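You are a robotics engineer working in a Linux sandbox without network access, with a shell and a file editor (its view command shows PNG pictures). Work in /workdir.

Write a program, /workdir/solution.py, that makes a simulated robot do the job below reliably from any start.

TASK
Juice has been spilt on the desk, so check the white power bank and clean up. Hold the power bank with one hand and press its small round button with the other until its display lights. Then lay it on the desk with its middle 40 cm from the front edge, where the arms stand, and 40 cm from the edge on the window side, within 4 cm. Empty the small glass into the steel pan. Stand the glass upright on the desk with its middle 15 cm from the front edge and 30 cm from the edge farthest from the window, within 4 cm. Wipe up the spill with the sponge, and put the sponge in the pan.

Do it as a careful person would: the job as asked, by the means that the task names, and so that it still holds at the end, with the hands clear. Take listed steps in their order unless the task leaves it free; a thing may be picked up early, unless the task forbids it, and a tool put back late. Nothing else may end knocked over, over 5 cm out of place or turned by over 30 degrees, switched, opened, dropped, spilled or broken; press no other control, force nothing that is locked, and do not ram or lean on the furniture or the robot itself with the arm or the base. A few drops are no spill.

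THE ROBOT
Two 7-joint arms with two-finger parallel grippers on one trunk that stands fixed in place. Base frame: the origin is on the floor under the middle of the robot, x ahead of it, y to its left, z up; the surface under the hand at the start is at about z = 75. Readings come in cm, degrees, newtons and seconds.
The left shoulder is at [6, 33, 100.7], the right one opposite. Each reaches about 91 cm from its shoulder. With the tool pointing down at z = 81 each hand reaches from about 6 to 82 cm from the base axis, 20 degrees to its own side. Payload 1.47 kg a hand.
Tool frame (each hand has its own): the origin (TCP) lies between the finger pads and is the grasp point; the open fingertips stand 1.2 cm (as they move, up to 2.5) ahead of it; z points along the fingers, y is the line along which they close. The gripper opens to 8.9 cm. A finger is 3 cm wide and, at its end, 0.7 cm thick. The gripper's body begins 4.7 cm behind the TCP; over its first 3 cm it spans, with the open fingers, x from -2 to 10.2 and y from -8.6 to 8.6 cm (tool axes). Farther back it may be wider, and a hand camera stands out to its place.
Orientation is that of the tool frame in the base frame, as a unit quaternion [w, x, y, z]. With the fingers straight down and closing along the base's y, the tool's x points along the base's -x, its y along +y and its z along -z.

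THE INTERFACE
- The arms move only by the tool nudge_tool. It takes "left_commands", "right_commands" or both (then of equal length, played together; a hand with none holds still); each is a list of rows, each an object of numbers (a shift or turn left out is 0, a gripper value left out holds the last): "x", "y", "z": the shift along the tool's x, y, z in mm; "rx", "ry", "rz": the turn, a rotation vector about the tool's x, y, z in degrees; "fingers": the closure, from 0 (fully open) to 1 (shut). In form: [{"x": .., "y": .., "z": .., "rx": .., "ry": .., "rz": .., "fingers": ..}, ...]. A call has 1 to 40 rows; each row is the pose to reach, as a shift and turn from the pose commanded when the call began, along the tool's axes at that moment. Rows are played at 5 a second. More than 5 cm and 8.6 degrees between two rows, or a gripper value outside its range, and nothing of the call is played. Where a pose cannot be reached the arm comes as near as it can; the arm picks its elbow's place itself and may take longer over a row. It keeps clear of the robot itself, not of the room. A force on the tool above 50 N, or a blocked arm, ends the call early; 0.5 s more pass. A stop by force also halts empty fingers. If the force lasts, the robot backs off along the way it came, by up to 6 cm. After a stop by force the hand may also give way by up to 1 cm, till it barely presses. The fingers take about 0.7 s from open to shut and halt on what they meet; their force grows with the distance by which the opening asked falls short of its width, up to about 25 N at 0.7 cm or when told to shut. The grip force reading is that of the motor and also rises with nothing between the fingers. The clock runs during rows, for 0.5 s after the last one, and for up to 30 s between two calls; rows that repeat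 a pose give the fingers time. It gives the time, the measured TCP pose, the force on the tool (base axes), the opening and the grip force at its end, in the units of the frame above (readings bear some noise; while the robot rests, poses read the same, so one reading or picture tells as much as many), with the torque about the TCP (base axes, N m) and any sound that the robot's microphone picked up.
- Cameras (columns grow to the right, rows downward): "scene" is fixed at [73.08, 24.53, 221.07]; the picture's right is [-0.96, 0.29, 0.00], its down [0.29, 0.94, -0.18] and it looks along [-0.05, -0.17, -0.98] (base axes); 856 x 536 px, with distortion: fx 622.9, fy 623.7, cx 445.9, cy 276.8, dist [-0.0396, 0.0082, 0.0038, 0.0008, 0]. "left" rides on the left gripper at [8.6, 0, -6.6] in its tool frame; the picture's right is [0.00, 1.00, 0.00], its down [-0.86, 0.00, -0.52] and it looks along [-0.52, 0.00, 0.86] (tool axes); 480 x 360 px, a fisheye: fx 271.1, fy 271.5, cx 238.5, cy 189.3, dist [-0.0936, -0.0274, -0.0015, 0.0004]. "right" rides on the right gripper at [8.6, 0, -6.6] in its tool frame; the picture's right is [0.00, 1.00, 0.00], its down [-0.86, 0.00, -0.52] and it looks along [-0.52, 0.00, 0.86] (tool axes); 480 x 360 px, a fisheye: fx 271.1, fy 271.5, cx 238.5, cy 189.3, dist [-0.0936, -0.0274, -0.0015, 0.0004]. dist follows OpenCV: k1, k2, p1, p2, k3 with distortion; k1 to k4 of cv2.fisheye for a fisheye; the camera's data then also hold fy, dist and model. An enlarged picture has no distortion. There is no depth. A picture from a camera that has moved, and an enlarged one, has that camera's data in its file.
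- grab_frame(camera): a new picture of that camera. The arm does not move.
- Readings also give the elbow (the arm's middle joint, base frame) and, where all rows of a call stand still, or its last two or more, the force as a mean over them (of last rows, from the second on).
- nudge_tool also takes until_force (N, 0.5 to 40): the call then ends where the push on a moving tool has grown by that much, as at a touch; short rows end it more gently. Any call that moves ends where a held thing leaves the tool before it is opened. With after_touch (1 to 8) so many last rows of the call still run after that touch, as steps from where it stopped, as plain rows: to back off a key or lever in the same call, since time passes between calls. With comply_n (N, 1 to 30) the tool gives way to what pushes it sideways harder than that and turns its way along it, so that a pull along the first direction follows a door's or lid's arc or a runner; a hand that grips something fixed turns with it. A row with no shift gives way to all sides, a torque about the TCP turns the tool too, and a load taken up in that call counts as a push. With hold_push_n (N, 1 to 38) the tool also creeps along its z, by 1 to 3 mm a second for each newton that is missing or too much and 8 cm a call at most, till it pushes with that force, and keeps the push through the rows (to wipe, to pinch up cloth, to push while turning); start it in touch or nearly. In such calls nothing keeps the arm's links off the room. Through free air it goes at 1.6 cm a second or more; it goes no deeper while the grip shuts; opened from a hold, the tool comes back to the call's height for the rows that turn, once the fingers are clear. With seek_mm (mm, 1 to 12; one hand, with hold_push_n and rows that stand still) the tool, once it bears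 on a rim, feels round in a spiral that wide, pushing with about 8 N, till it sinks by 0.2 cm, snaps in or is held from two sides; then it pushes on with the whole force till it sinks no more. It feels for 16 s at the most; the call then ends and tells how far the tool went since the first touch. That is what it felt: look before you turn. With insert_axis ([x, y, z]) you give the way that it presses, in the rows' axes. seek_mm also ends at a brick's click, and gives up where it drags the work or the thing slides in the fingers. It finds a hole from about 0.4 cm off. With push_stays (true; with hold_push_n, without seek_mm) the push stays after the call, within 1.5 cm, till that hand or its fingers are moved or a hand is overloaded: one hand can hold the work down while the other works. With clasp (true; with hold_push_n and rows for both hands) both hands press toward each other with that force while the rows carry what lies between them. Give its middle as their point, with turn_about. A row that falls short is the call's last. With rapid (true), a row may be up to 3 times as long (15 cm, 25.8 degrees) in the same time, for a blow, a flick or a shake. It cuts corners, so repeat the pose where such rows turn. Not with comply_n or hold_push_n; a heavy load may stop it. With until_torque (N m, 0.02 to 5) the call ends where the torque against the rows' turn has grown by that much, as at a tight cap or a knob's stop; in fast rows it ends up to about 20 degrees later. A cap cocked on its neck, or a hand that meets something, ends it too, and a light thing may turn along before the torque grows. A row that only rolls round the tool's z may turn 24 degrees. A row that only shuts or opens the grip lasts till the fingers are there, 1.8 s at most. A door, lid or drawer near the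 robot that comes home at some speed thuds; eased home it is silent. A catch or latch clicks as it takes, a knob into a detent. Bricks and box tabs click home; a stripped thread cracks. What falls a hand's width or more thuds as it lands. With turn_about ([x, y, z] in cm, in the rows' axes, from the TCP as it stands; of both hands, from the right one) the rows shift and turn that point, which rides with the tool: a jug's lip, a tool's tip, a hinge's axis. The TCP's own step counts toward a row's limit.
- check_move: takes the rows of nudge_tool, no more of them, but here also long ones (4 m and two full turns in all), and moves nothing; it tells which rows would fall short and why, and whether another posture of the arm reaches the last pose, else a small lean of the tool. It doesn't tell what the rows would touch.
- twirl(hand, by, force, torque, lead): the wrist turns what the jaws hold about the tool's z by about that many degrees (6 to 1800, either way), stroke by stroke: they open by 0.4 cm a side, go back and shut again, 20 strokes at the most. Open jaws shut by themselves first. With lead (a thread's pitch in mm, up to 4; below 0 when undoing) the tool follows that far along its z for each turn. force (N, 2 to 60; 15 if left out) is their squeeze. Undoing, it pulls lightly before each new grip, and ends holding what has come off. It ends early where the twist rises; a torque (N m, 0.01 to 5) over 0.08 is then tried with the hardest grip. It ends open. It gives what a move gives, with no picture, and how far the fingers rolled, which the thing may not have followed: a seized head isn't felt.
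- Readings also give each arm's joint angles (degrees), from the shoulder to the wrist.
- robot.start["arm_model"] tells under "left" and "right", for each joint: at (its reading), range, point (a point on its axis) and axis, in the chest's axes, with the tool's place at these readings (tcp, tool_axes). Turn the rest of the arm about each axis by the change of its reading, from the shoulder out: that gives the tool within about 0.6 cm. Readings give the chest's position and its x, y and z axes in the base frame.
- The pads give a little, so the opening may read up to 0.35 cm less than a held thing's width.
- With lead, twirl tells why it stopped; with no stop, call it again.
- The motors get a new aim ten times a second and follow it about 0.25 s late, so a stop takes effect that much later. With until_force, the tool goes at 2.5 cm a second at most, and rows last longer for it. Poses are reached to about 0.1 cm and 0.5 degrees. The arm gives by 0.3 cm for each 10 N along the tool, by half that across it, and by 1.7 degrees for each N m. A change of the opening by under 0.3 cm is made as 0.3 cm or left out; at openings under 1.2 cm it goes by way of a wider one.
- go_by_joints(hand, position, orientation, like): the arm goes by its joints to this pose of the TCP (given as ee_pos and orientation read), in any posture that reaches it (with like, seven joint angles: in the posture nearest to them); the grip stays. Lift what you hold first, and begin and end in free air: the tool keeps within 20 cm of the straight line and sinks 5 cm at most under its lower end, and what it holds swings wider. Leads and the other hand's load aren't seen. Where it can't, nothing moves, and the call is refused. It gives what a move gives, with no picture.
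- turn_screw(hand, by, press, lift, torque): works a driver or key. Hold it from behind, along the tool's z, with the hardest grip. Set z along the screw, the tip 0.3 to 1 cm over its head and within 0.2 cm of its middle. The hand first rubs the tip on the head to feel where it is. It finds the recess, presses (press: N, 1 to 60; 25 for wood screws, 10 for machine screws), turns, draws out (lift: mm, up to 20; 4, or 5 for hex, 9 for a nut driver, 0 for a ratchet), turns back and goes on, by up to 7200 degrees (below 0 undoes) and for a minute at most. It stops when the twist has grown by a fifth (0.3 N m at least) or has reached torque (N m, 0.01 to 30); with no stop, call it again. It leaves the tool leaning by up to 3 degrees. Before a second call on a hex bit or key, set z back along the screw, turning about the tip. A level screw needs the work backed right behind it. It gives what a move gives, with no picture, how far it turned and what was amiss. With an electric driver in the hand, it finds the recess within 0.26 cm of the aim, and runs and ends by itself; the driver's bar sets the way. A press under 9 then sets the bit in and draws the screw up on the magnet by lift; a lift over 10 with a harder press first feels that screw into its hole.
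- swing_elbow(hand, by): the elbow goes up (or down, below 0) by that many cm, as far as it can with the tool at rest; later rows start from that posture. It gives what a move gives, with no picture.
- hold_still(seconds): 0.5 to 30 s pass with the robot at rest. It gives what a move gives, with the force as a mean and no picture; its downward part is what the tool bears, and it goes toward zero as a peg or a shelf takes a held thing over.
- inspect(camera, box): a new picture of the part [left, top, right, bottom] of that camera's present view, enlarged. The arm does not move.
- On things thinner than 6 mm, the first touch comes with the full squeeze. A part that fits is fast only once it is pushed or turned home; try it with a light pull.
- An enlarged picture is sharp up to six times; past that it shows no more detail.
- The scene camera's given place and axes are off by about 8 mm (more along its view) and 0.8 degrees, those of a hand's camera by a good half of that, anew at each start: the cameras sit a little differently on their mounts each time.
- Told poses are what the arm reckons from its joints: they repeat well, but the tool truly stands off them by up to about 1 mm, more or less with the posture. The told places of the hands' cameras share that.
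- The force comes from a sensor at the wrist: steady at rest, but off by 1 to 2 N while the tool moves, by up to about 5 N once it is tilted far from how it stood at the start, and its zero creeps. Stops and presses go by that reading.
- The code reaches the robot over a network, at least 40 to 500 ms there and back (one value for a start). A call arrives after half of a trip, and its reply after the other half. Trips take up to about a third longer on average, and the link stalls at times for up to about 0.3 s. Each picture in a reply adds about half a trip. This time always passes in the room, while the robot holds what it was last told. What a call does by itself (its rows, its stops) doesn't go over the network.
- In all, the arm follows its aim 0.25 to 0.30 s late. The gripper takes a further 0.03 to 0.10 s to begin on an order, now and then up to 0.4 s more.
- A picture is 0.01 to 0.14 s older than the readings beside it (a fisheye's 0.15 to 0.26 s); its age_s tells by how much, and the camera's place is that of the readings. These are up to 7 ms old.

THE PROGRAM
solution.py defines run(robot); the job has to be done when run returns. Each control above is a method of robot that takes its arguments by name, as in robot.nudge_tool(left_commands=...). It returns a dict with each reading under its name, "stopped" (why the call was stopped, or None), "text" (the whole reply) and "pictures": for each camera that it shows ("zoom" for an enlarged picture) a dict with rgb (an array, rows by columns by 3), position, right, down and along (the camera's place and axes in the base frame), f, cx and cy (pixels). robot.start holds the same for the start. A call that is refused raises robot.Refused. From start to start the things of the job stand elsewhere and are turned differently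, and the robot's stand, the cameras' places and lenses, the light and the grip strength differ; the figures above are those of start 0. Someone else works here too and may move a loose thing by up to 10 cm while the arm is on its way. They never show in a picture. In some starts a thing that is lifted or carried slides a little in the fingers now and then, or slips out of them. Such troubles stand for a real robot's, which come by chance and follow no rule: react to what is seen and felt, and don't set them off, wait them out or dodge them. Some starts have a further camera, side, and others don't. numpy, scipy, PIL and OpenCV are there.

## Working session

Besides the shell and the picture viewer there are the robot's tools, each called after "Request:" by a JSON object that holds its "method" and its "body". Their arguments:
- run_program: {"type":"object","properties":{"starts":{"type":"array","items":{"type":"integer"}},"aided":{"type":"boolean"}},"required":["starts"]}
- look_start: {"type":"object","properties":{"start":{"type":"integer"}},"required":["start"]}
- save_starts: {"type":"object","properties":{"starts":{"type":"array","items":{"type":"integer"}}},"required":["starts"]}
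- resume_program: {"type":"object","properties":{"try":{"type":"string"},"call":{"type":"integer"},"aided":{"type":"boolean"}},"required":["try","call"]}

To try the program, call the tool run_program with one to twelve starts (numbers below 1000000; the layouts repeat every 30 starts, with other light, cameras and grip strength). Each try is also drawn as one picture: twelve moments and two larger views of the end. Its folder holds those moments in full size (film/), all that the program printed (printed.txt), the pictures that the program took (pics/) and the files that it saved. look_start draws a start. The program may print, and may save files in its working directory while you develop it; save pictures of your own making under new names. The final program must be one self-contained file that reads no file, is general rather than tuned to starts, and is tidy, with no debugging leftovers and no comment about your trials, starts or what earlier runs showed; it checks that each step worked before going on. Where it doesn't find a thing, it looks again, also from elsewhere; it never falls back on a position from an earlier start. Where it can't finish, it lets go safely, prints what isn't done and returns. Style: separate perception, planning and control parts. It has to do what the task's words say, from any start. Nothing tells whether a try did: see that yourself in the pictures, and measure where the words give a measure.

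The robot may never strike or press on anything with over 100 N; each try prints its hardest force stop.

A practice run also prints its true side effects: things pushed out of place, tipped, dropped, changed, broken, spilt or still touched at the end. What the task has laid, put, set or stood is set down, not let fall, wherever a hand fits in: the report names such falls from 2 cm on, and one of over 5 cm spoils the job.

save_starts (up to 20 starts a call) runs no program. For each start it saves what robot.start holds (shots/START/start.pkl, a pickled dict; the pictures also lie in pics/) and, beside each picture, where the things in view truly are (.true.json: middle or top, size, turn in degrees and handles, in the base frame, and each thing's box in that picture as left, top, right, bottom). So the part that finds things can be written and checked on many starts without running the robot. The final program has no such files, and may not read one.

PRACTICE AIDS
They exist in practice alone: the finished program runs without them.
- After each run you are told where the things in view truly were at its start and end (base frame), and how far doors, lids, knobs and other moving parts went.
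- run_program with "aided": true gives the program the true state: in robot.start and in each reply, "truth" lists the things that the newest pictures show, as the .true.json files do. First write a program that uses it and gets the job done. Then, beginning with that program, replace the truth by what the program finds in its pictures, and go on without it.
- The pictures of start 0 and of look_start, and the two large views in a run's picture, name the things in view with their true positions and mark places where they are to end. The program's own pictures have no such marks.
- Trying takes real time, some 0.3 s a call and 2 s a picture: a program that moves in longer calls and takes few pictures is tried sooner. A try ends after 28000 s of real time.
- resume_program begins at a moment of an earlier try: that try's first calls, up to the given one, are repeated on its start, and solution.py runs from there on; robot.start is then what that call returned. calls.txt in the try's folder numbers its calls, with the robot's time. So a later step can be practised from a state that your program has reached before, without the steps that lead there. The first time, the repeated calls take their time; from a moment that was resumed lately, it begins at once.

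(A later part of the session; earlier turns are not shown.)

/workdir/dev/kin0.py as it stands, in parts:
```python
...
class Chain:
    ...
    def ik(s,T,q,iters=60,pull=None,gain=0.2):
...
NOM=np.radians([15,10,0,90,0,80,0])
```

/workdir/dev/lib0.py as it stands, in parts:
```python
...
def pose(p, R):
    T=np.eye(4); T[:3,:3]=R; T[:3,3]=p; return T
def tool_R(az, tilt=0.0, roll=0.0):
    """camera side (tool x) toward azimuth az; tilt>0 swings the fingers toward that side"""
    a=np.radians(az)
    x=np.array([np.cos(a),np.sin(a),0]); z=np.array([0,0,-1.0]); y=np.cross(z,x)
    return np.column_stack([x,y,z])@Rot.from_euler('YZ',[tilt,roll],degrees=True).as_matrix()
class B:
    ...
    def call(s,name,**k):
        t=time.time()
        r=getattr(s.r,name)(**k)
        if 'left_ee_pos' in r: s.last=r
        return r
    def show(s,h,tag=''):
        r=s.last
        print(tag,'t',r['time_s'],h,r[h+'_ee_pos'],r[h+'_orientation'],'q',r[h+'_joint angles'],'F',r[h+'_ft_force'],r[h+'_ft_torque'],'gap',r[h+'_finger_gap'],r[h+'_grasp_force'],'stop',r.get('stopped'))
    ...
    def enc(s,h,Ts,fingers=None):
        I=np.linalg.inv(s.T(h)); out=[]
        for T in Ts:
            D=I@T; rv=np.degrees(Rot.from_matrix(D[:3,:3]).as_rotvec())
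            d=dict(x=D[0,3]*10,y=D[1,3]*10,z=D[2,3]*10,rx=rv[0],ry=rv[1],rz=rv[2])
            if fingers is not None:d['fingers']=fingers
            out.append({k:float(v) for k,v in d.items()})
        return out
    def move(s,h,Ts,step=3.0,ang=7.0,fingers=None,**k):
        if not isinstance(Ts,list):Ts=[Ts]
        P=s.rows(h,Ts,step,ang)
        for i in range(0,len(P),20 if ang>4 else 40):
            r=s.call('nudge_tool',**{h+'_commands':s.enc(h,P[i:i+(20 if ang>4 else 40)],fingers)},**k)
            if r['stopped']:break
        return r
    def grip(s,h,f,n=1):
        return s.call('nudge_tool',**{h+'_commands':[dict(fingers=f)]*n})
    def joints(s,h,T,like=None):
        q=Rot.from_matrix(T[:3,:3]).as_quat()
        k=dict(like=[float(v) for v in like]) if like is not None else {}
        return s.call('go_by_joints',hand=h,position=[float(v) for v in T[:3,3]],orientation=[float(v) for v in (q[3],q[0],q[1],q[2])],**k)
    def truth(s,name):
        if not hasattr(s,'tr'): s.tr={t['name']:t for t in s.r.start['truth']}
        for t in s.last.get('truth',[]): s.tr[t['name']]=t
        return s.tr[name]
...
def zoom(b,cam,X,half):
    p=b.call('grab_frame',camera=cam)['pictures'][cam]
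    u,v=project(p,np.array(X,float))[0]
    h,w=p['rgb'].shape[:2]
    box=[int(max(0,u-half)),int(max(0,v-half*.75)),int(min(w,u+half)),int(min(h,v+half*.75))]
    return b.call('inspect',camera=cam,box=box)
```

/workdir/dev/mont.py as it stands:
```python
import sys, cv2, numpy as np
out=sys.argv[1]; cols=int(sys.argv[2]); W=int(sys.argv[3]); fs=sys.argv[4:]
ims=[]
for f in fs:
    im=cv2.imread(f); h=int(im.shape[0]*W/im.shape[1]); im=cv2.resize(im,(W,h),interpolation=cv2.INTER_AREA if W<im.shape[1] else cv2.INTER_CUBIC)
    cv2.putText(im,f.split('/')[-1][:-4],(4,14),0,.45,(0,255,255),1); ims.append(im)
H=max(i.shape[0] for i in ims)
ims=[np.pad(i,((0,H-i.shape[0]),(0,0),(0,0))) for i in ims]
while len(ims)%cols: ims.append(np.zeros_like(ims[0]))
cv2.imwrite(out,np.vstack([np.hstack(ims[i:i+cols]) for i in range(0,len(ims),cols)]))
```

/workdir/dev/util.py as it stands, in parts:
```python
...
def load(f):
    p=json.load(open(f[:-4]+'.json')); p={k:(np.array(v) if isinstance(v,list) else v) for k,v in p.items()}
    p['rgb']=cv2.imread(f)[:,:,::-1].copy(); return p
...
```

View /tmp/a.png

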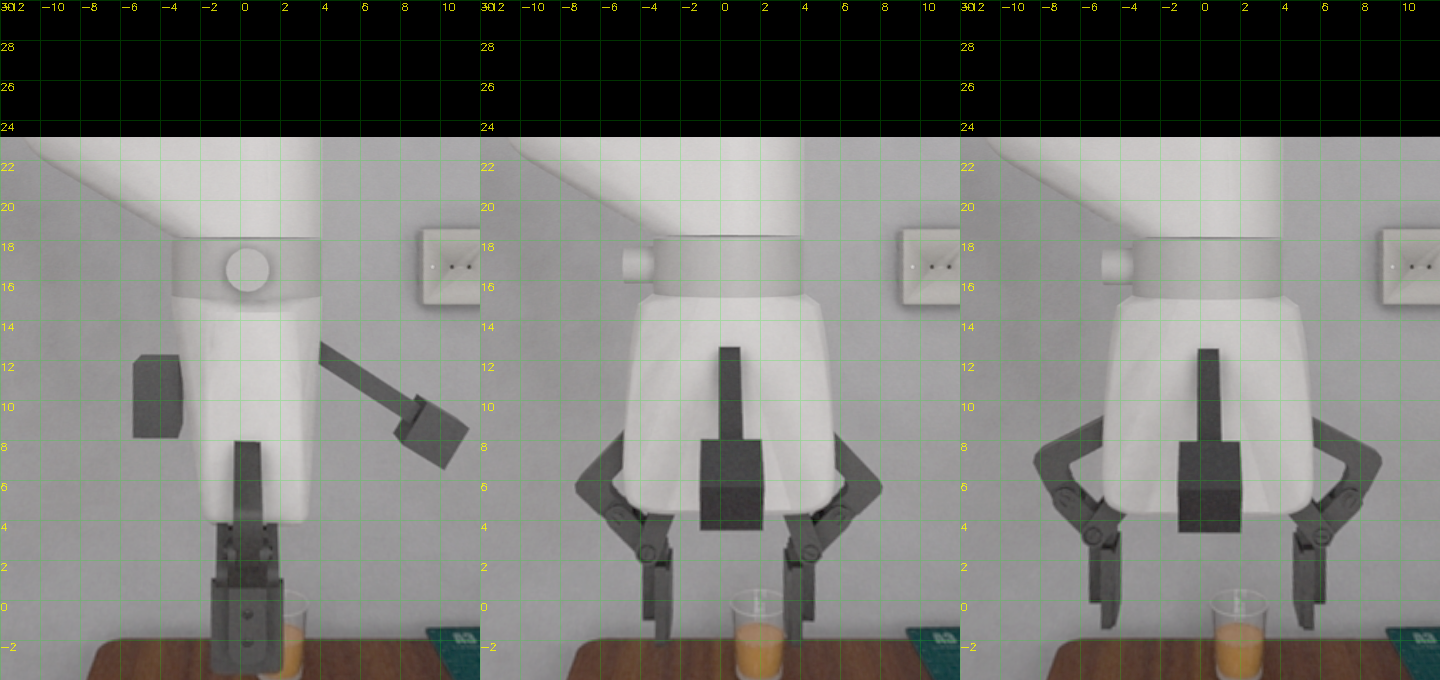

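View /tmp/b.png

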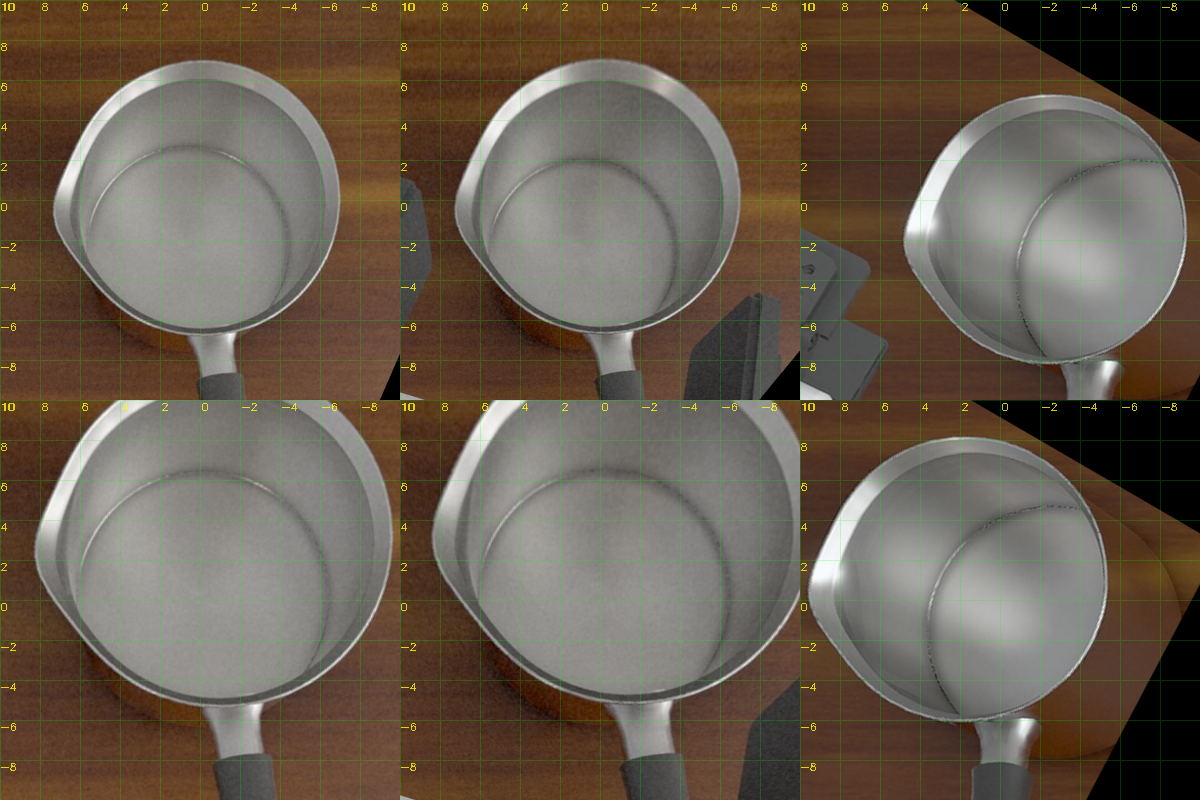

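```bash
cd /workdir/dev && cat > t2.py <<'E'
exec(open('lib0.py').read()); exec(open('kin0.py').read())
np.set_printoptions(precision=1,suppress=True,linewidth=150)
d=pickle.load(open('../shots/21/start.pkl','rb'))
c=Chain(d,'left')
log=pickle.load(open('../runs/004_start21/log.pkl','rb'))
for h,q0,P,q1 in log:
    q=np.radians(q0)
    for T in P: q,e=c.ik(T,q,iters=6)
    print(len(P),np.array(q1),np.degrees(q[0])-q1,e)
E
python3 t2.py
```

```text
8 [  7.8  -1.1 -16.3 125.4  -0.2  55.7  -8.5] [ 0.7 -0.3 -0.7  0.1 -0.3  0.1  0.3] [0.]
11 [-13.5  -5.3  24.9 156.5 -95.4  44.1 145.2] [ 3.   0.2 -2.9 -0.   0.4  0.5 -0.2] [0.]
10 [  2.2   2.4  13.  115.3  -8.2  43.4  20.2] [ 0.3 -0.4 -0.3  0.4  0.1 -0.2 -0.1] [0.]
7 [  6.3  31.   11.6  94.8 -20.1  10.5  14.3] [-0.7  0.1  1.   0.1  0.2 -0.3 -0.4] [0.]
4 [ 23.3  55.7 -13.9  85.  -12.3 -31.5  20.5] [ 1.6  0.3 -3.  -0.1 -1.6 -0.1  3.7] [0.]
9 [ 37.9  63.2 -42.3  83.1 -17.5 -39.5 -10.6] [-0.3 -0.6  1.   0.2  0.5  0.5 -1.5] [0.]
9 [ 46.7  75.6 -67.9  79.8 -21.9 -43.  -40.7] [-0.1 -0.1  0.5  0.4  0.7 -0.6 -1.2] [0.]
18 [ 25.6  56.5 -17.7  85.1 -10.3 -36.9  21.8] [ 0.4 -0.1 -0.4  0.1  0.4  0.2  0.1] [0.]
9 [ 19.7   2.   -4.6 115.9  -7.5  42.7  19.7] [-2.  -0.   1.9 -0.2  0.2  0.5 -0.2] [0.]
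8 [ 29.6   2.9   6.1 116.3  -0.2  60.6  36. ] [ 0.6 -0.  -0.5  0.1 -0.1  0.1 -0.1] [0.]
13 [ 31.    3.1   4.7 116.1  -0.1  61.2 125.7] [ 0.6 -0.2 -0.5  0.3 -0.1 -0.5  0.2] [0.]
13 [ 28.3   3.    7.6 116.2  -0.6  60.9  36. ] [ 0.7 -0.1 -0.8  0.2  0.2 -0.2 -0. ] [0.]
13 [ 18.9  -3.5  -2.4 115.6   0.   67.6 -73.3] [ 0.4  0.2 -0.4 -0.5 -0.2  0.5 -0.1] [0.]
4 [ 24.2   4.1   3.5 106.6  -0.3  69.4 -62.1] [ 0.2 -0.2 -0.2  0.2  0.1 -0.2 -0.1] [0.]
13 [ 25.9   4.    1.8 106.8  -0.1  69.2  27.8] [ 0.8 -0.1 -0.9  0.   0.   0.  -0.2] [0.]
13 [ 22.6   4.1   5.2 106.6  -0.4  69.4 -62.2] [ 0.8 -0.2 -0.9  0.2  0.1 -0.2  0. ] [0.]
```

```bash
cd /workdir/dev && cat >> lib0.py <<'E'
def azpath(p0,a0,p1,a1,n=None):
    a0=np.array(a0,float);a1=np.array(a1,float);p0=np.array(p0,float);p1=np.array(p1,float)
    n=n or int(np.abs(a1-a0).max()/30)+1
    return [pose(p0+(p1-p0)*t,tool_R(*(a0+(a1-a0)*t))) for t in np.arange(1,n+1)/n]
E
cat > e3.py <<'E'
def run(robot):
    b=B(robot); L=Chain(robot.start,'left'); Rr=Chain(robot.start,'right')
    def go(h,T):
        c=L if h=='left' else Rr
        q,e=c.ik(T,NOM,pull=NOM)
        r=b.joints(h,T,np.degrees(q[0])); b.show(h,'gbj')
    pb=b.truth('power bank'); c=np.array(pb['centre']); yaw=pb['yaw']
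    go('left',pose([55,25,105],tool_R(0)))
    # wall
    b.grip('left',1.0)
    b.move('left',azpath([55,25,105],(0,0),[55,50,105],(90,70)))
    r=b.move('left',pose([55,66,105],tool_R(90,70)),step=1.0,until_force=3.0); b.show('left','wall')
    b.move('left',pose([55,45,105],tool_R(90,70)))
    b.move('left',azpath([55,45,105],(90,70),[50,18,100],(90,0)))
    b.show('left')
    u=np.array([np.cos(np.radians(yaw)),np.sin(np.radians(yaw)),0])
    R=tool_R(yaw,-28)
    g=c+u*2.0; g[2]=77.7
    go('right',pose(g+[0,0,14],R))
    b.move('right',pose(g+[0,0,3],R)); b.move('right',pose(g,R),step=1); b.show('right')
    b.grip('right',1.0); b.show('right'); b.call('grab_frame',camera='right')
    b.move('right',pose(g+[0,0,5],R),step=1); b.show('right'); print(b.truth('power bank'))
    R2=tool_R(-90,-28); g2=np.array([50,-12,83.])
    b.move('right',pose(g2,R2)); b.show('right'); b.call('grab_frame',camera='right'); print(b.truth('power bank'),b.truth('power bank button'))
    bt=np.array(b.truth('power bank button')['centre'])
    P=bt+[0,0.5,2.5]
    Rl=tool_R(90,0)
    b.move('left',pose(P+[0,8,3],Rl)); b.show('left')
    for dy in (0,-1,-2,-3):
        print(dy,b.call('check_move',left_commands=b.enc('left',[pose(P+[0,dy,1.5],Rl),pose(P+[0,dy,-0.5],Rl)]))['text'])
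    b.move('left',pose(P+[0,0,0.6],Rl)); b.show('left'); b.call('grab_frame',camera='right'); b.call('grab_frame',camera='left')
    for i in range(14):
        b.call('nudge_tool',left_commands=[dict(z=1.0)]); r=b.last
        print(i,r['left_ee_pos'],r['left_ft_force'],r['right_ft_force'],r['right_ft_torque'],b.truth('power bank button')['now'],b.truth('power bank')['tilt'],[l for l in r['text'].split('\n') if 'sound' in l or 'hear' in l or 'click' in l])
        if r['left_ft_force'][2]>5: break
    b.call('grab_frame',camera='right'); b.call('grab_frame',camera='left')
    b.call('hold_still',seconds=2.0)
    b.call('grab_frame',camera='right')
    b.move('left',pose(P+[0,0,2],Rl));b.move('left',pose(P+[0,8,3],Rl))
    for i in range(4):
        b.call('grab_frame',camera='right'); print(b.last['time_s'],b.truth('power bank'))
        b.call('hold_still',seconds=5.0)
    print(b.last['text'])
E
cat lib0.py kin0.py e3.py > ../solution.py
```

```text
(no output)
```

Request:
{"method": "run_program", "body": {"starts": [21], "aided": true}}

```text
start 21: the program ran to its end; ended at 85 s after 50 calls; force stops 0; side effects: power bank is still touched; sponge was laid on the spill, not wiped over it; picture: runs/005_start21/film.png
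truly, at the start (base frame, cm): power bank middle [51.4, -31.1, 76.2], turned -66.0 degrees; power bank button middle [50.4, -25.3, 77.5], slid to -0.0 (shut 0.0, open 0.1); repair desk top [77.2, -5.0, 75.0], turned -90.0 degrees; small glass middle [53.4, 47.7, 78.6], turned -68.0 degrees; milk pan middle [83.5, 6.1, 79.9], turned -173.0 degrees; sponge middle [61.6, 12.6, 76.6]; spare pan top [91.0, 6.6, 75.5], turned -173.0 degrees
truly, at the end (base frame, cm): power bank middle [50.0, -10.0, 81.6], turned -90.0 degrees; power bank button middle [51.5, -4.3, 82.8], slid to -0.0 (shut 0.0, open 0.1); repair desk top [77.2, -5.0, 75.0], turned -90.0 degrees; small glass middle [53.4, 47.7, 78.6], turned -68.0 degrees; milk pan middle [83.5, 6.1, 79.9], turned -173.0 degrees; sponge middle [61.6, 12.6, 76.6]; spare pan top [91.0, 6.6, 75.5], turned -173.0 degrees; click pen middle [77.2, 38.0, 75.8], turned -104.0 degrees
truly, parts that move: power bank button slides from 0 (shut) to 1 (open) mm: -0 at the start, -0 to 1.2 on the way, -0 at the end; lid latch turns from 0 (shut) to 60 (open) degrees: -0 at the start, -0 to -0 on the way, -0 at the end
2] [-0.1, -0.2, -2.8] [-0.12, -0.03, -0.01] -0.0 1 []
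2 [51.36, -3.74, 85.74] [-0.2, 0.1, 0.1] [-0.2, -0.2, -2.8] [-0.13, -0.03, -0.02] -0.0 1 []
3 [51.37, -3.74, 85.67] [-0.3, 0.2, 0.1] [-0.3, -0.2, -2.6] [-0.14, -0.04, -0.02] -0.0 1 []
4 [51.35, -3.74, 85.54] [-0.1, 0.2, 0.0] [-0.2, -0.2, -2.8] [-0.13, -0.03, -0.02] -0.0 1 []
5 [51.36, -3.72, 85.45] [0.0, 0.1, 0.0] [-0.1, -0.2, -2.8] [-0.13, -0.03, -0.01] -0.0 1 []
6 [51.39, -3.75, 85.37] [-0.1, -0.1, 0.7] [-0.1, -0.1, -3.2] [-0.18, -0.01, -0.01] -0.0 1 []
7 [51.39, -3.77, 85.26] [-0.3, 0.2, 1.7] [0.1, -0.3, -4.2] [-0.24, -0.01, -0.02] 0.06 0 []
8 [51.4, -3.77, 85.22] [-0.4, 0.2, 1.8] [0.4, -0.2, -4.6] [-0.27, -0.01, -0.03] 0.08 0 ['heard: click']
9 [51.39, -3.77, 85.11] [-0.8, 0.7, 3.1] [0.8, -1.0, -5.6] [-0.35, 0.03, -0.06] 0.12 0 []
10 [51.4, -3.77, 85.07] [-1.3, 1.1, 3.8] [1.1, -1.2, -6.4] [-0.4, 0.05, -0.08] 0.12 0 []
11 [51.43, -3.79, 85.01] [-1.2, 1.1, 4.3] [1.1, -1.3, -7.4] [-0.46, 0.03, -0.12] 0.12 1 []
12 [51.43, -3.77, 85.01] [-1.4, 1.4, 4.8] [1.1, -1.5, -7.4] [-0.49, 0.03, -0.12] 0.12 1 []
13 [51.4, -3.76, 84.91] [-1.8, 1.7, 5.7] [1.2, -1.6, -8.4] [-0.56, 0.03, -0.14] 0.12 1 []
60.3 {'name': 'power bank', 'centre': [50.0, -10.0, 81.6], 'size': [15.3, 6.6, 2.4], 'yaw': -90.0, 'tilt': 1, 'foot_top_z': [80.3, 82.9]}
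66.5 {'name': 'power bank', 'centre': [50.0, -9.9, 81.6], 'size': [15.3, 6.6, 2.4], 'yaw': -90.0, 'tilt': 1, 'foot_top_z': [80.3, 82.9]}
72.7 {'name': 'power bank', 'centre': [50.0, -10.0, 81.6], 'size': [15.3, 6.6, 2.4], 'yaw': -90.0, 'tilt': 1, 'foot_top_z': [80.3, 82.9]}
78.9 {'name': 'power bank', 'centre': [50.0, -10.0, 81.6], 'size': [15.3, 6.6, 2.4], 'yaw': -90.0, 'tilt': 1, 'foot_top_z': [80.3, 82.9]}
time_s: 85.1
left_ee_pos: [51.36, 4.14, 88.52]
left_orientation: [-0.001, 0.706, 0.708, 0.002]
left_ft_force: [-0.3, 0.0, 0.1]
left_mean force: [-0.32, 0.01, 0.0]
left_ft_torque: [0.0, -0.04, 0.0]
left_finger_gap: 0.0
left_grasp_force: 22.3
left_joint angles: [20.1, 18.1, 13.7, 108.3, -5.4, 54.3, 126.5]
left_elbow: [18.69, 26.99, 127.01]
right_ee_pos: [50.07, -12.02, 83.09]
right_orientation: [0.173, -0.685, 0.686, 0.174]
right_ft_force: [0.1, -0.2, -2.8]
right_mean force: [0.14, -0.25, -2.86]
right_ft_torque: [-0.12, 0.0, 0.0]
right_finger_gap: 6.59
right_grasp_force: 27.0
right_joint angles: [12.3, 12.5, 5.2, 129.5, 45.0, 38.3, 71.3]
right_elbow: [17.09, -30.08, 128.19]
chest position: [0.03, -0.01, 100.7]
chest axes: [[1.0, 0.0, -0.0001], [0.0, 1.0, 0.0], [0.0001, 0.0, 1.0]]
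```

```bash
cd /workdir/runs/005_start21; head -18 printed.txt | cut -c1-330; cd pics; ls *.png | tr '\n' ' '; python3 /workdir/dev/mont.py /tmp/a.png 4 400 $(ls *.png | grep -v 000_)
```

```text
gbj t 3.9 left [54.98, 25.0, 105.0] [0.0, 1.0, -0.001, 0.0] q [20.5, 3.4, -11.6, 99.4, 0.7, 77.3, 8.7] F [-0.3, 0.0, 0.0] [0.0, -0.05, 0.01] gap 8.89 0.0 stop None
wall t 14.8 left [54.98, 57.17, 105.05] [-0.407, 0.578, 0.581, 0.403] q [-1.1, 8.5, -2.0, 113.9, -73.9, 77.0, 119.9] F [-1.0, -1.7, -1.1] [0.24, -0.04, -0.1] gap 0.0 22.6 stop stopped in row 9 (left hand): the force on the tool changed by as much as was asked; the commanded pose now lies on the row's line, as far along as the to
 t 19.9 left [50.01, 17.95, 100.04] [0.002, 0.708, 0.706, 0.004] q [9.1, -2.4, 9.7, 114.1, 0.1, 67.8, 108.7] F [0.1, -0.1, 0.0] [0.01, 0.01, 0.0] gap 0.0 22.9 stop None
gbj t 24.4 right [52.19, -32.95, 91.67] [-0.132, 0.814, -0.529, -0.202] q [-4.9, 13.3, -6.5, 109.5, 24.8, 75.7, 44.5] F [-0.1, -0.5, 1.5] [-0.04, -0.05, -0.03] gap 8.89 0.2 stop None
 t 27.6 right [52.28, -32.92, 77.68] [-0.132, 0.814, -0.528, -0.205] q [-5.2, 27.2, -4.8, 114.5, 29.9, 58.9, 35.8] F [0.0, -0.5, 1.4] [-0.03, -0.03, -0.02] gap 8.89 0.1 stop None
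 t 29.5 right [52.26, -32.92, 77.73] [-0.132, 0.814, -0.528, -0.201] q [-5.0, 26.8, -4.8, 115.0, 29.9, 58.3, 35.8] F [0.3, -0.4, 1.1] [0.06, -0.05, -0.04] gap 6.63 27.8 stop None
 t 31.7 right [52.2, -32.9, 82.62] [-0.13, 0.814, -0.529, -0.202] q [-4.7, 21.2, -5.7, 114.2, 27.6, 64.3, 39.2] F [0.2, -0.4, -2.5] [-0.11, -0.04, 0.0] gap 6.63 28.0 stop None
{'name': 'power bank', 'centre': [51.4, -31.0, 81.1], 'size': [15.3, 6.6, 2.4], 'yaw': -66.0, 'tilt': 0, 'foot_top_z': [79.9, 82.3]}
 t 34.1 right [50.03, -12.05, 83.11] [0.171, -0.684, 0.687, 0.175] q [12.3, 12.4, 5.1, 129.5, 44.7, 38.4, 71.6] F [-0.3, -0.5, -2.9] [-0.09, -0.05, -0.02] gap 6.63 27.8 stop None
{'name': 'power bank', 'centre': [50.0, -10.0, 81.6], 'size': [15.3, 6.6, 2.4], 'yaw': -90.0, 'tilt': 1, 'foot_top_z': [80.3, 82.9]} {'name': 'power bank button', 'centre': [51.4, -4.3, 82.9], 'moves': 'slides', 'axis': [-0.01, 0.01, -1.0], 'now': -0.0, 'shut_open': [0.0, 0.1]}
 t 36.7 left [51.37, 4.1, 88.41] [-0.001, 0.707, 0.707, -0.002] q [18.8, 18.4, 15.0, 108.1, -5.6, 54.3, 126.3] F [0.1, 0.1, 0.0] [-0.01, 0.03, 0.0] gap 0.0 22.7 stop None
0 every row is in reach
-1 every row is in reach
-2 every row is in reach
-3 every row is in reach
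 t 39.1 left [51.39, -3.69, 85.98] [-0.001, 0.707, 0.707, -0.001] q [26.2, 28.8, 15.1, 97.2, -8.7, 55.3, 134.5] F [0.0, 0.1, 0.0] [-0.02, 0.0, 0.0] gap 0.0 22.9 stop None
0 [51.34, -3.74, 85.88] [-0.1, 0.2, 0.1] [-0.2, -0.2, -2.6] [-0.14, -0.03, -0.01] -0.0 1 []
1 [51.36, -3.74, 85.75] [-0.2, 0.2, 0.2] [-0.1, -0.2, -2.8] [-0.12, -0.03, -0.01] -0.0 1 []
000_left.png 000_right.png 000_scene.png 000_side.png 015_right.png 019_right.png 027_right.png 028_left.png 045_right.png 047_left.png 049_right.png 053_right.png 056_right.png 059_right.png 062_right.png 
```

View /tmp/a.png

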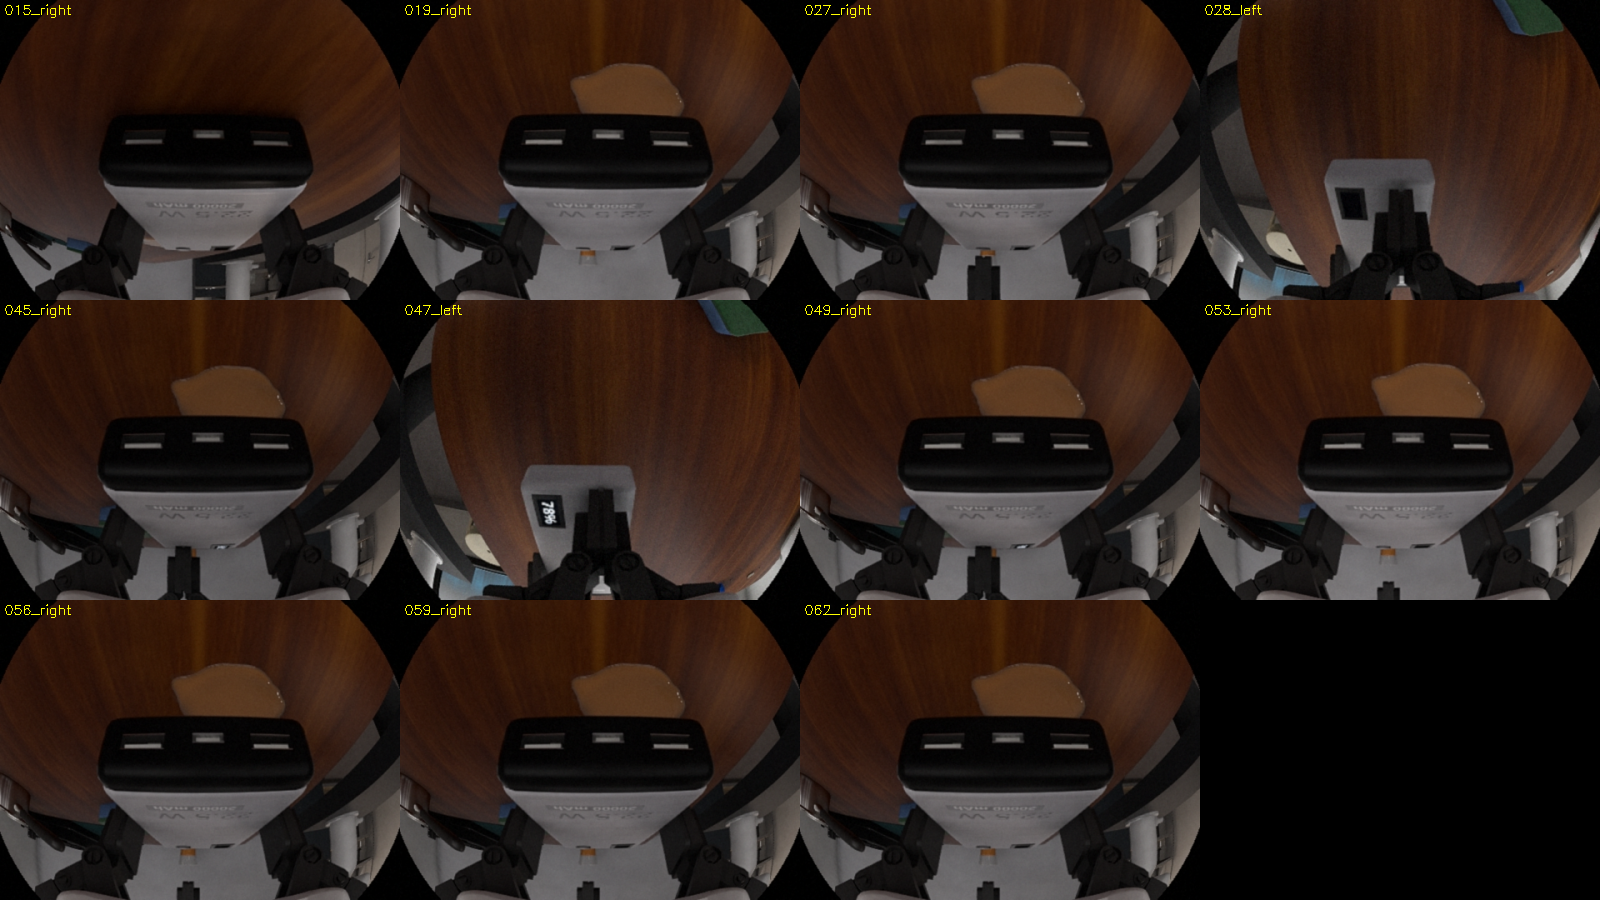

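```bash
cd /workdir/dev && cat > e4.py <<'E'
def run(robot):
    b=B(robot); L=Chain(robot.start,'left'); Rr=Chain(robot.start,'right')
    def go(h,T):
        c=L if h=='left' else Rr
        q,e=c.ik(T,NOM,pull=NOM)
        r=b.joints(h,T,np.degrees(q[0])); b.show(h,'gbj')
    gl=np.array(b.truth('small glass')['centre']); pan=np.array(b.truth('spare pan')['top'])
    go('left',pose([55,25,100],tool_R(0,20)))
    al=58; R=tool_R(45,al); base=np.array([gl[0],gl[1],75.])
    g=base+[0,0,4.7]-0.5*R[:,2]
    b.move('left',pose(g-8*R[:,2]+[0,0,2],R)); b.move('left',pose(g-6*R[:,2],R)); b.move('left',pose(g,R),step=1.5); b.show('left')
    b.grip('left',1.0); b.show('left'); b.call('grab_frame',camera='left')
    G=np.linalg.inv(pose(g,R))@pose(base,np.eye(3))
    b.move('left',pose(g+[0,0,13],R),step=1.5); b.show('left'); print(b.truth('small glass'))
    def at(ang,h):
        R=tool_R(*ang); u=R@G[:3,2]; dn=np.array([0,0,-1.])+u*u[2]
        if np.linalg.norm(dn)<.05: dn=tool_R(ang[0])[:,1]
        dn/=np.linalg.norm(dn)
        lip=R@G[:3,3]+7.2*u+2.9*dn
        hd=np.array([u[0],u[1],0]); hd=hd/np.linalg.norm(hd) if np.linalg.norm(hd)>.05 else dn
        return pose(np.array([pan[0]-2.,pan[1]+.6,h])-1.5*hd-lip,R),np.degrees(np.arccos(u[2]))
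    b.move('left',at((-18,al,0),94)[0],step=2.5); b.show('left'); b.call('grab_frame',camera='left')
    ts=np.linspace(0,1,49)[1:]
    P=[at((-18,al+14*t,120*t),np.interp(t,[0,.4,1],[94,89,88])) for t in ts]
    for i in range(0,48,8):
        b.move('left',[p[0] for p in P[i:i+8]]); b.show('left','%.0f'%P[i+7][1]); b.call('grab_frame',camera='left'); print(b.truth('small glass'), [l for l in b.last['text'].split('\n') if 'hear' in l])
    b.call('hold_still',seconds=2.)
    zoom(b,'scene',pan+[0,0,8],70)
    b.move('left',[p[0] for p in P[::-2]]+[at((-18,al,0),94)[0]]); b.show('left'); b.call('grab_frame',camera='left')
    R=tool_R(-45,al); tgt=np.array([49,25,75.]); g=tgt+[0,0,4.7]-0.5*R[:,2]
    b.move('left',pose(g+[0,0,13],R)); b.move('left',pose(g+[0,0,1.5],R)); b.show('left')
    b.move('left',pose(g+[0,0,-1],R),step=.25,until_force=2.5); b.show('left'); print(b.truth('small glass'))
    b.grip('left',0.0); T=b.T('left'); b.move('left',pose(T[:3,3]-8*R[:,2],R)); b.call('grab_frame',camera='left'); print(b.truth('small glass'))
    b.move('left',pose([50,20,100],tool_R(0,20)))
    # sponge
    sp=b.truth('sponge'); C=np.array(sp['corners']); e1=C[1]-C[0]; e2=C[2]-C[1]; e=e1 if np.linalg.norm(e1)>np.linalg.norm(e2) else e2
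    az=np.degrees(np.arctan2(e[1],e[0])); az=(az+90)%180-90
    R=tool_R(az,0); g=np.array(sp['centre']); g[2]=78.3
    b.move('left',pose(g+[0,0,10],R)); zoom(b,'left',g,110); b.move('left',pose(g,R),step=2)
    for f in (.3,.35,.4,.45,.5,.55):
        b.grip('left',f,2); b.show('left')
    b.call('grab_frame',camera='left')
    b.move('left',pose(g+[0,0,8],R)); b.show('left'); print(b.truth('sponge'))
    b.call('grab_frame',camera='scene'); b.call('grab_frame',camera='right')
E
cat lib0.py kin0.py e4.py > ../solution.py
```

```text
(no output)
```

Request:
{"method": "run_program", "body": {"starts": [21], "aided": true}}

```text
start 21: the program ran to its end; ended at 78 s after 49 calls; force stops 0; side effects: glass tipped; glass was dropped, not set down; sponge was laid on the spill, not wiped over it; picture: runs/006_start21/film.png
truly, at the start (base frame, cm): power bank middle [51.4, -31.1, 76.2], turned -66.0 degrees; power bank button middle [50.4, -25.3, 77.5], slid to -0.0 (shut 0.0, open 0.1); repair desk top [77.2, -5.0, 75.0], turned -90.0 degrees; small glass middle [53.4, 47.7, 78.6], turned -68.0 degrees; milk pan middle [83.5, 6.1, 79.9], turned -173.0 degrees; sponge middle [61.6, 12.6, 76.6]; spare pan top [91.0, 6.6, 75.5], turned -173.0 degrees
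truly, at the end (base frame, cm): power bank middle [51.4, -31.1, 76.2], turned -66.0 degrees; power bank button middle [50.4, -25.3, 77.5], slid to -0.0 (shut 0.0, open 0.1); repair desk top [77.2, -5.0, 75.0], turned -90.0 degrees; small glass middle [71.7, 19.9, 77.5], turned -100.0 degrees; milk pan middle [83.5, 6.1, 79.9], turned -173.0 degrees; sponge middle [61.7, 12.7, 76.6]; spare pan top [91.0, 6.6, 75.5], turned -173.0 degrees; click pen middle [77.2, 38.0, 75.8], turned -104.0 degrees
truly, parts that move: power bank button slides from 0 (shut) to 1 (open) mm: -0 at the start, -0 to -0 on the way, -0 at the end; pen button slides from 0 (shut) to 5 (open) mm: -0 at the start, -0 to -0 on the way, -0 at the end; cook lever slides from 0 (shut) to 12 (open) mm: -0 at the start, -0 to -0 on the way, -0 at the end; lid latch turns from 0 (shut) to 60 (open) degrees: -0 at the start, -0 to -0 on the way, -0 at the end
 [5.8, 5.7, 7.2], 'yaw': 112.0, 'tilt': 104, 'foot_top_z': [86.9, 96.4]} []
 t 48.3 left [89.96, 11.52, 91.76] [0.079, 0.864, -0.133, 0.48] q [-7.0, 71.2, 39.9, 51.1, -71.3, 12.4, 34.6] F [-0.1, 1.2, -0.9] [-0.1, -0.01, -0.15] gap 5.58 27.6 stop None
 t 52.5 left [65.49, 18.19, 92.71] [0.138, 0.831, -0.264, 0.47] q [-56.6, 47.2, 66.6, 111.5, -140.6, 0.5, 87.8] F [1.0, 0.7, 1.8] [0.02, 0.2, -0.17] gap 5.58 27.5 stop stopped in row 2 (left hand): the arm was blocked (forearm on something outside); the commanded pose is now the measured one
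 t 56.5 left [64.23, 15.94, 92.3] [0.144, 0.829, -0.275, 0.465] q [-55.8, 47.3, 68.0, 113.7, -140.0, 2.4, 87.2] F [0.0, 1.6, -1.2] [-0.16, -0.03, -0.17] gap 5.58 26.8 stop stopped in row 6 (left hand): the arm was blocked (forearm on something outside); the commanded pose is now the measured one
{'name': 'small glass', 'centre': [64.6, 15.7, 91.0], 'size': [5.8, 5.7, 7.2], 'yaw': -149.0, 'tilt': 1, 'foot_top_z': [87.3, 94.6]}
{'name': 'small glass', 'centre': [71.7, 19.9, 77.5], 'size': [5.8, 5.7, 7.2], 'yaw': -100.0, 'tilt': 84, 'foot_top_z': [74.0, 81.1]}
 t 68.6 left [60.29, 13.54, 86.11] [-0.001, 0.879, -0.477, 0.022] q [27.9, 74.8, -59.4, 25.1, -123.0, -89.3, 129.6] F [0.0, 0.0, 0.0] [0.01, 0.01, 0.01] gap 6.24 0.1 stop None
 t 70.0 left [60.29, 13.54, 86.1] [-0.001, 0.879, -0.477, 0.022] q [27.9, 74.8, -59.4, 25.1, -123.0, -89.3, 129.6] F [-0.2, 0.2, 0.0] [-0.03, -0.03, 0.0] gap 5.77 0.1 stop None
 t 71.3 left [60.29, 13.54, 86.1] [-0.001, 0.879, -0.477, 0.022] q [27.9, 74.8, -59.4, 25.1, -123.0, -89.3, 129.6] F [-0.2, -0.1, -0.2] [0.01, -0.02, 0.0] gap 5.34 0.1 stop None
 t 72.7 left [60.29, 13.54, 86.1] [-0.001, 0.879, -0.477, 0.022] q [27.9, 74.8, -59.4, 25.1, -123.0, -89.3, 129.6] F [0.1, 0.1, 0.1] [0.0, 0.02, 0.0] gap 4.84 0.0 stop None
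 t 73.9 left [60.29, 13.54, 86.1] [-0.001, 0.879, -0.477, 0.022] q [27.9, 74.8, -59.4, 25.1, -123.0, -89.3, 129.6] F [-0.2, 0.3, 0.0] [-0.04, -0.02, 0.0] gap 4.45 0.0 stop None
 t 75.3 left [60.29, 13.54, 86.1] [-0.001, 0.879, -0.477, 0.022] q [27.9, 74.8, -59.4, 25.1, -123.0, -89.3, 129.6] F [-0.2, 0.1, -0.1] [-0.01, -0.02, 0.0] gap 3.98 0.0 stop None
 t 76.7 left [60.29, 13.54, 86.1] [-0.001, 0.879, -0.477, 0.022] q [27.9, 74.8, -59.4, 25.1, -123.0, -89.3, 129.6] F [-0.1, 0.2, 0.0] [-0.03, -0.02, 0.0] gap 3.98 0.1 stop None
{'name': 'sponge', 'centre': [61.7, 12.7, 76.6], 'corners': [[66.4, 10.0, 76.8], [62.4, 18.0, 75.3], [57.1, 15.4, 75.3], [61.0, 7.3, 75.3]], 'top_z': 78.2}
```

```bash
cd /workdir/runs/006_start21; head -20 printed.txt | cut -c1-260; cd pics; ls *.png | tr '\n' ' '; python3 /workdir/dev/mont.py /tmp/a.png 4 400 $(ls *.png | grep -v 000_ | head -12)
```

```text
gbj t 4.0 left [55.0, 25.03, 99.99] [0.002, 0.985, 0.0, 0.174] q [13.4, -9.4, -3.0, 128.4, -5.8, 41.2, 14.1] F [-0.2, 0.3, 0.1] [-0.04, -0.02, -0.01] gap 8.89 0.0 stop None
 t 9.4 left [53.05, 47.39, 79.91] [-0.186, 0.808, 0.334, 0.448] q [-28.2, 16.2, 20.9, 142.5, -128.5, 45.8, 155.0] F [-0.7, -0.2, -0.6] [0.07, -0.11, -0.04] gap 8.89 0.0 stop None
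 t 11.7 left [53.06, 47.34, 79.95] [-0.186, 0.808, 0.334, 0.447] q [-28.2, 16.2, 21.0, 142.6, -128.5, 45.8, 155.0] F [-0.5, 0.0, -0.8] [0.07, -0.12, -0.06] gap 5.58 27.8 stop None
 t 14.7 left [53.08, 47.49, 92.96] [-0.186, 0.808, 0.334, 0.448] q [-29.8, -6.9, 18.8, 144.1, -108.2, 28.4, 132.0] F [-0.6, -0.2, -1.8] [0.07, -0.1, -0.02] gap 5.58 27.7 stop None
{'name': 'small glass', 'centre': [53.4, 47.8, 91.6], 'size': [5.8, 5.7, 7.2], 'yaw': -67.0, 'tilt': 0, 'foot_top_z': [88.0, 95.3]}
 t 20.6 left [89.82, 11.56, 91.54] [0.077, 0.864, -0.136, 0.478] q [-7.9, 71.8, 42.3, 51.4, -74.0, 13.5, 34.8] F [-0.1, 1.3, -1.8] [-0.14, -0.05, -0.17] gap 5.58 28.1 stop None
17 t 23.4 left [91.2, 11.64, 90.74] [-0.012, 0.816, -0.282, 0.505] q [-5.4, 77.3, 43.1, 43.5, -75.0, 11.8, 12.5] F [-0.3, 1.6, -1.3] [-0.13, -0.03, -0.19] gap 5.58 28.2 stop None
{'name': 'small glass', 'centre': [91.8, 11.8, 89.5], 'size': [5.8, 5.7, 7.2], 'yaw': -141.0, 'tilt': 18, 'foot_top_z': [84.9, 94.0]} []
35 t 26.2 left [91.67, 11.66, 89.54] [-0.097, 0.75, -0.411, 0.509] q [-4.1, 81.2, 43.8, 39.0, -75.8, 9.7, -7.9] F [-0.4, 1.8, -1.6] [-0.15, -0.07, -0.2] gap 5.58 27.8 stop None
{'name': 'small glass', 'centre': [92.5, 12.0, 88.4], 'size': [5.8, 5.7, 7.2], 'yaw': -155.0, 'tilt': 34, 'foot_top_z': [83.3, 93.6]} []
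53 t 29.0 left [91.97, 11.36, 89.88] [-0.193, 0.653, -0.535, 0.501] q [-2.9, 83.1, 44.0, 35.8, -77.0, 7.5, -28.5] F [-0.3, 1.6, -1.3] [-0.14, -0.01, -0.21] gap 5.58 27.8 stop None
{'name': 'small glass', 'centre': [93.0, 11.9, 89.0], 'size': [5.8, 5.7, 7.2], 'yaw': -176.0, 'tilt': 53, 'foot_top_z': [83.7, 94.3]} []
70 t 31.8 left [91.99, 10.74, 90.62] [0.285, -0.549, 0.627, -0.475] q [-1.3, 83.4, 41.4, 33.5, -79.9, 5.4, -42.6] F [-0.1, 1.7, -1.2] [-0.11, -0.01, -0.21] gap 5.58 27.5 stop None
{'name': 'small glass', 'centre': [93.2, 11.3, 90.1], 'size': [5.8, 5.7, 7.2], 'yaw': 159.0, 'tilt': 70, 'foot_top_z': [85.0, 95.1]} []
87 t 34.6 left [91.78, 9.84, 91.3] [0.375, -0.422, 0.703, -0.432] q [0.2, 83.8, 38.2, 31.3, -83.2, 2.7, -56.4] F [-0.4, 1.6, -1.2] [-0.12, -0.07, -0.2] gap 5.58 26.8 stop None
{'name': 'small glass', 'centre': [93.1, 10.4, 91.1], 'size': [5.8, 5.7, 7.2], 'yaw': 132.0, 'tilt': 87, 'foot_top_z': [86.8, 95.3]} []
104 t 37.4 left [91.27, 9.03, 91.54] [0.458, -0.29, 0.755, -0.369] q [2.2, 83.1, 30.8, 29.3, -90.6, -0.5, -62.0] F [-0.3, 1.5, -1.1] [-0.1, -0.05, -0.19] gap 5.58 27.3 stop None
{'name': 'small glass', 'centre': [92.7, 9.5, 91.6], 'size': [5.8, 5.7, 7.2], 'yaw': 112.0, 'tilt': 104, 'foot_top_z': [86.9, 96.4]} []
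 t 48.3 left [89.96, 11.52, 91.76] [0.079, 0.864, -0.133, 0.48] q [-7.0, 71.2, 39.9, 51.1, -71.3, 12.4, 34.6] F [-0.1, 1.2, -0.9] [-0.1, -0.01, -0.15] gap 5.58 27.6 stop None
 t 52.5 left [65.49, 18.19, 92.71] [0.138, 0.831, -0.264, 0.47] q [-56.6, 47.2, 66.6, 111.5, -140.6, 0.5, 87.8] F [1.0, 0.7, 1.8] [0.02, 0.2, -0.17] gap 5.58 27.5 stop stopped in row 2 (left hand): the arm was blocked (forearm on something outside); the comman
000_left.png 000_right.png 000_scene.png 000_side.png 008_left.png 013_left.png 015_left.png 018_left.png 020_left.png 023_left.png 025_left.png 028_left.png 030_scene.png 031_zoom.png 035_left.png 043_left.png 047_left.png 048_zoom.png 058_left.png 060_scene.png 061_right.png 
```

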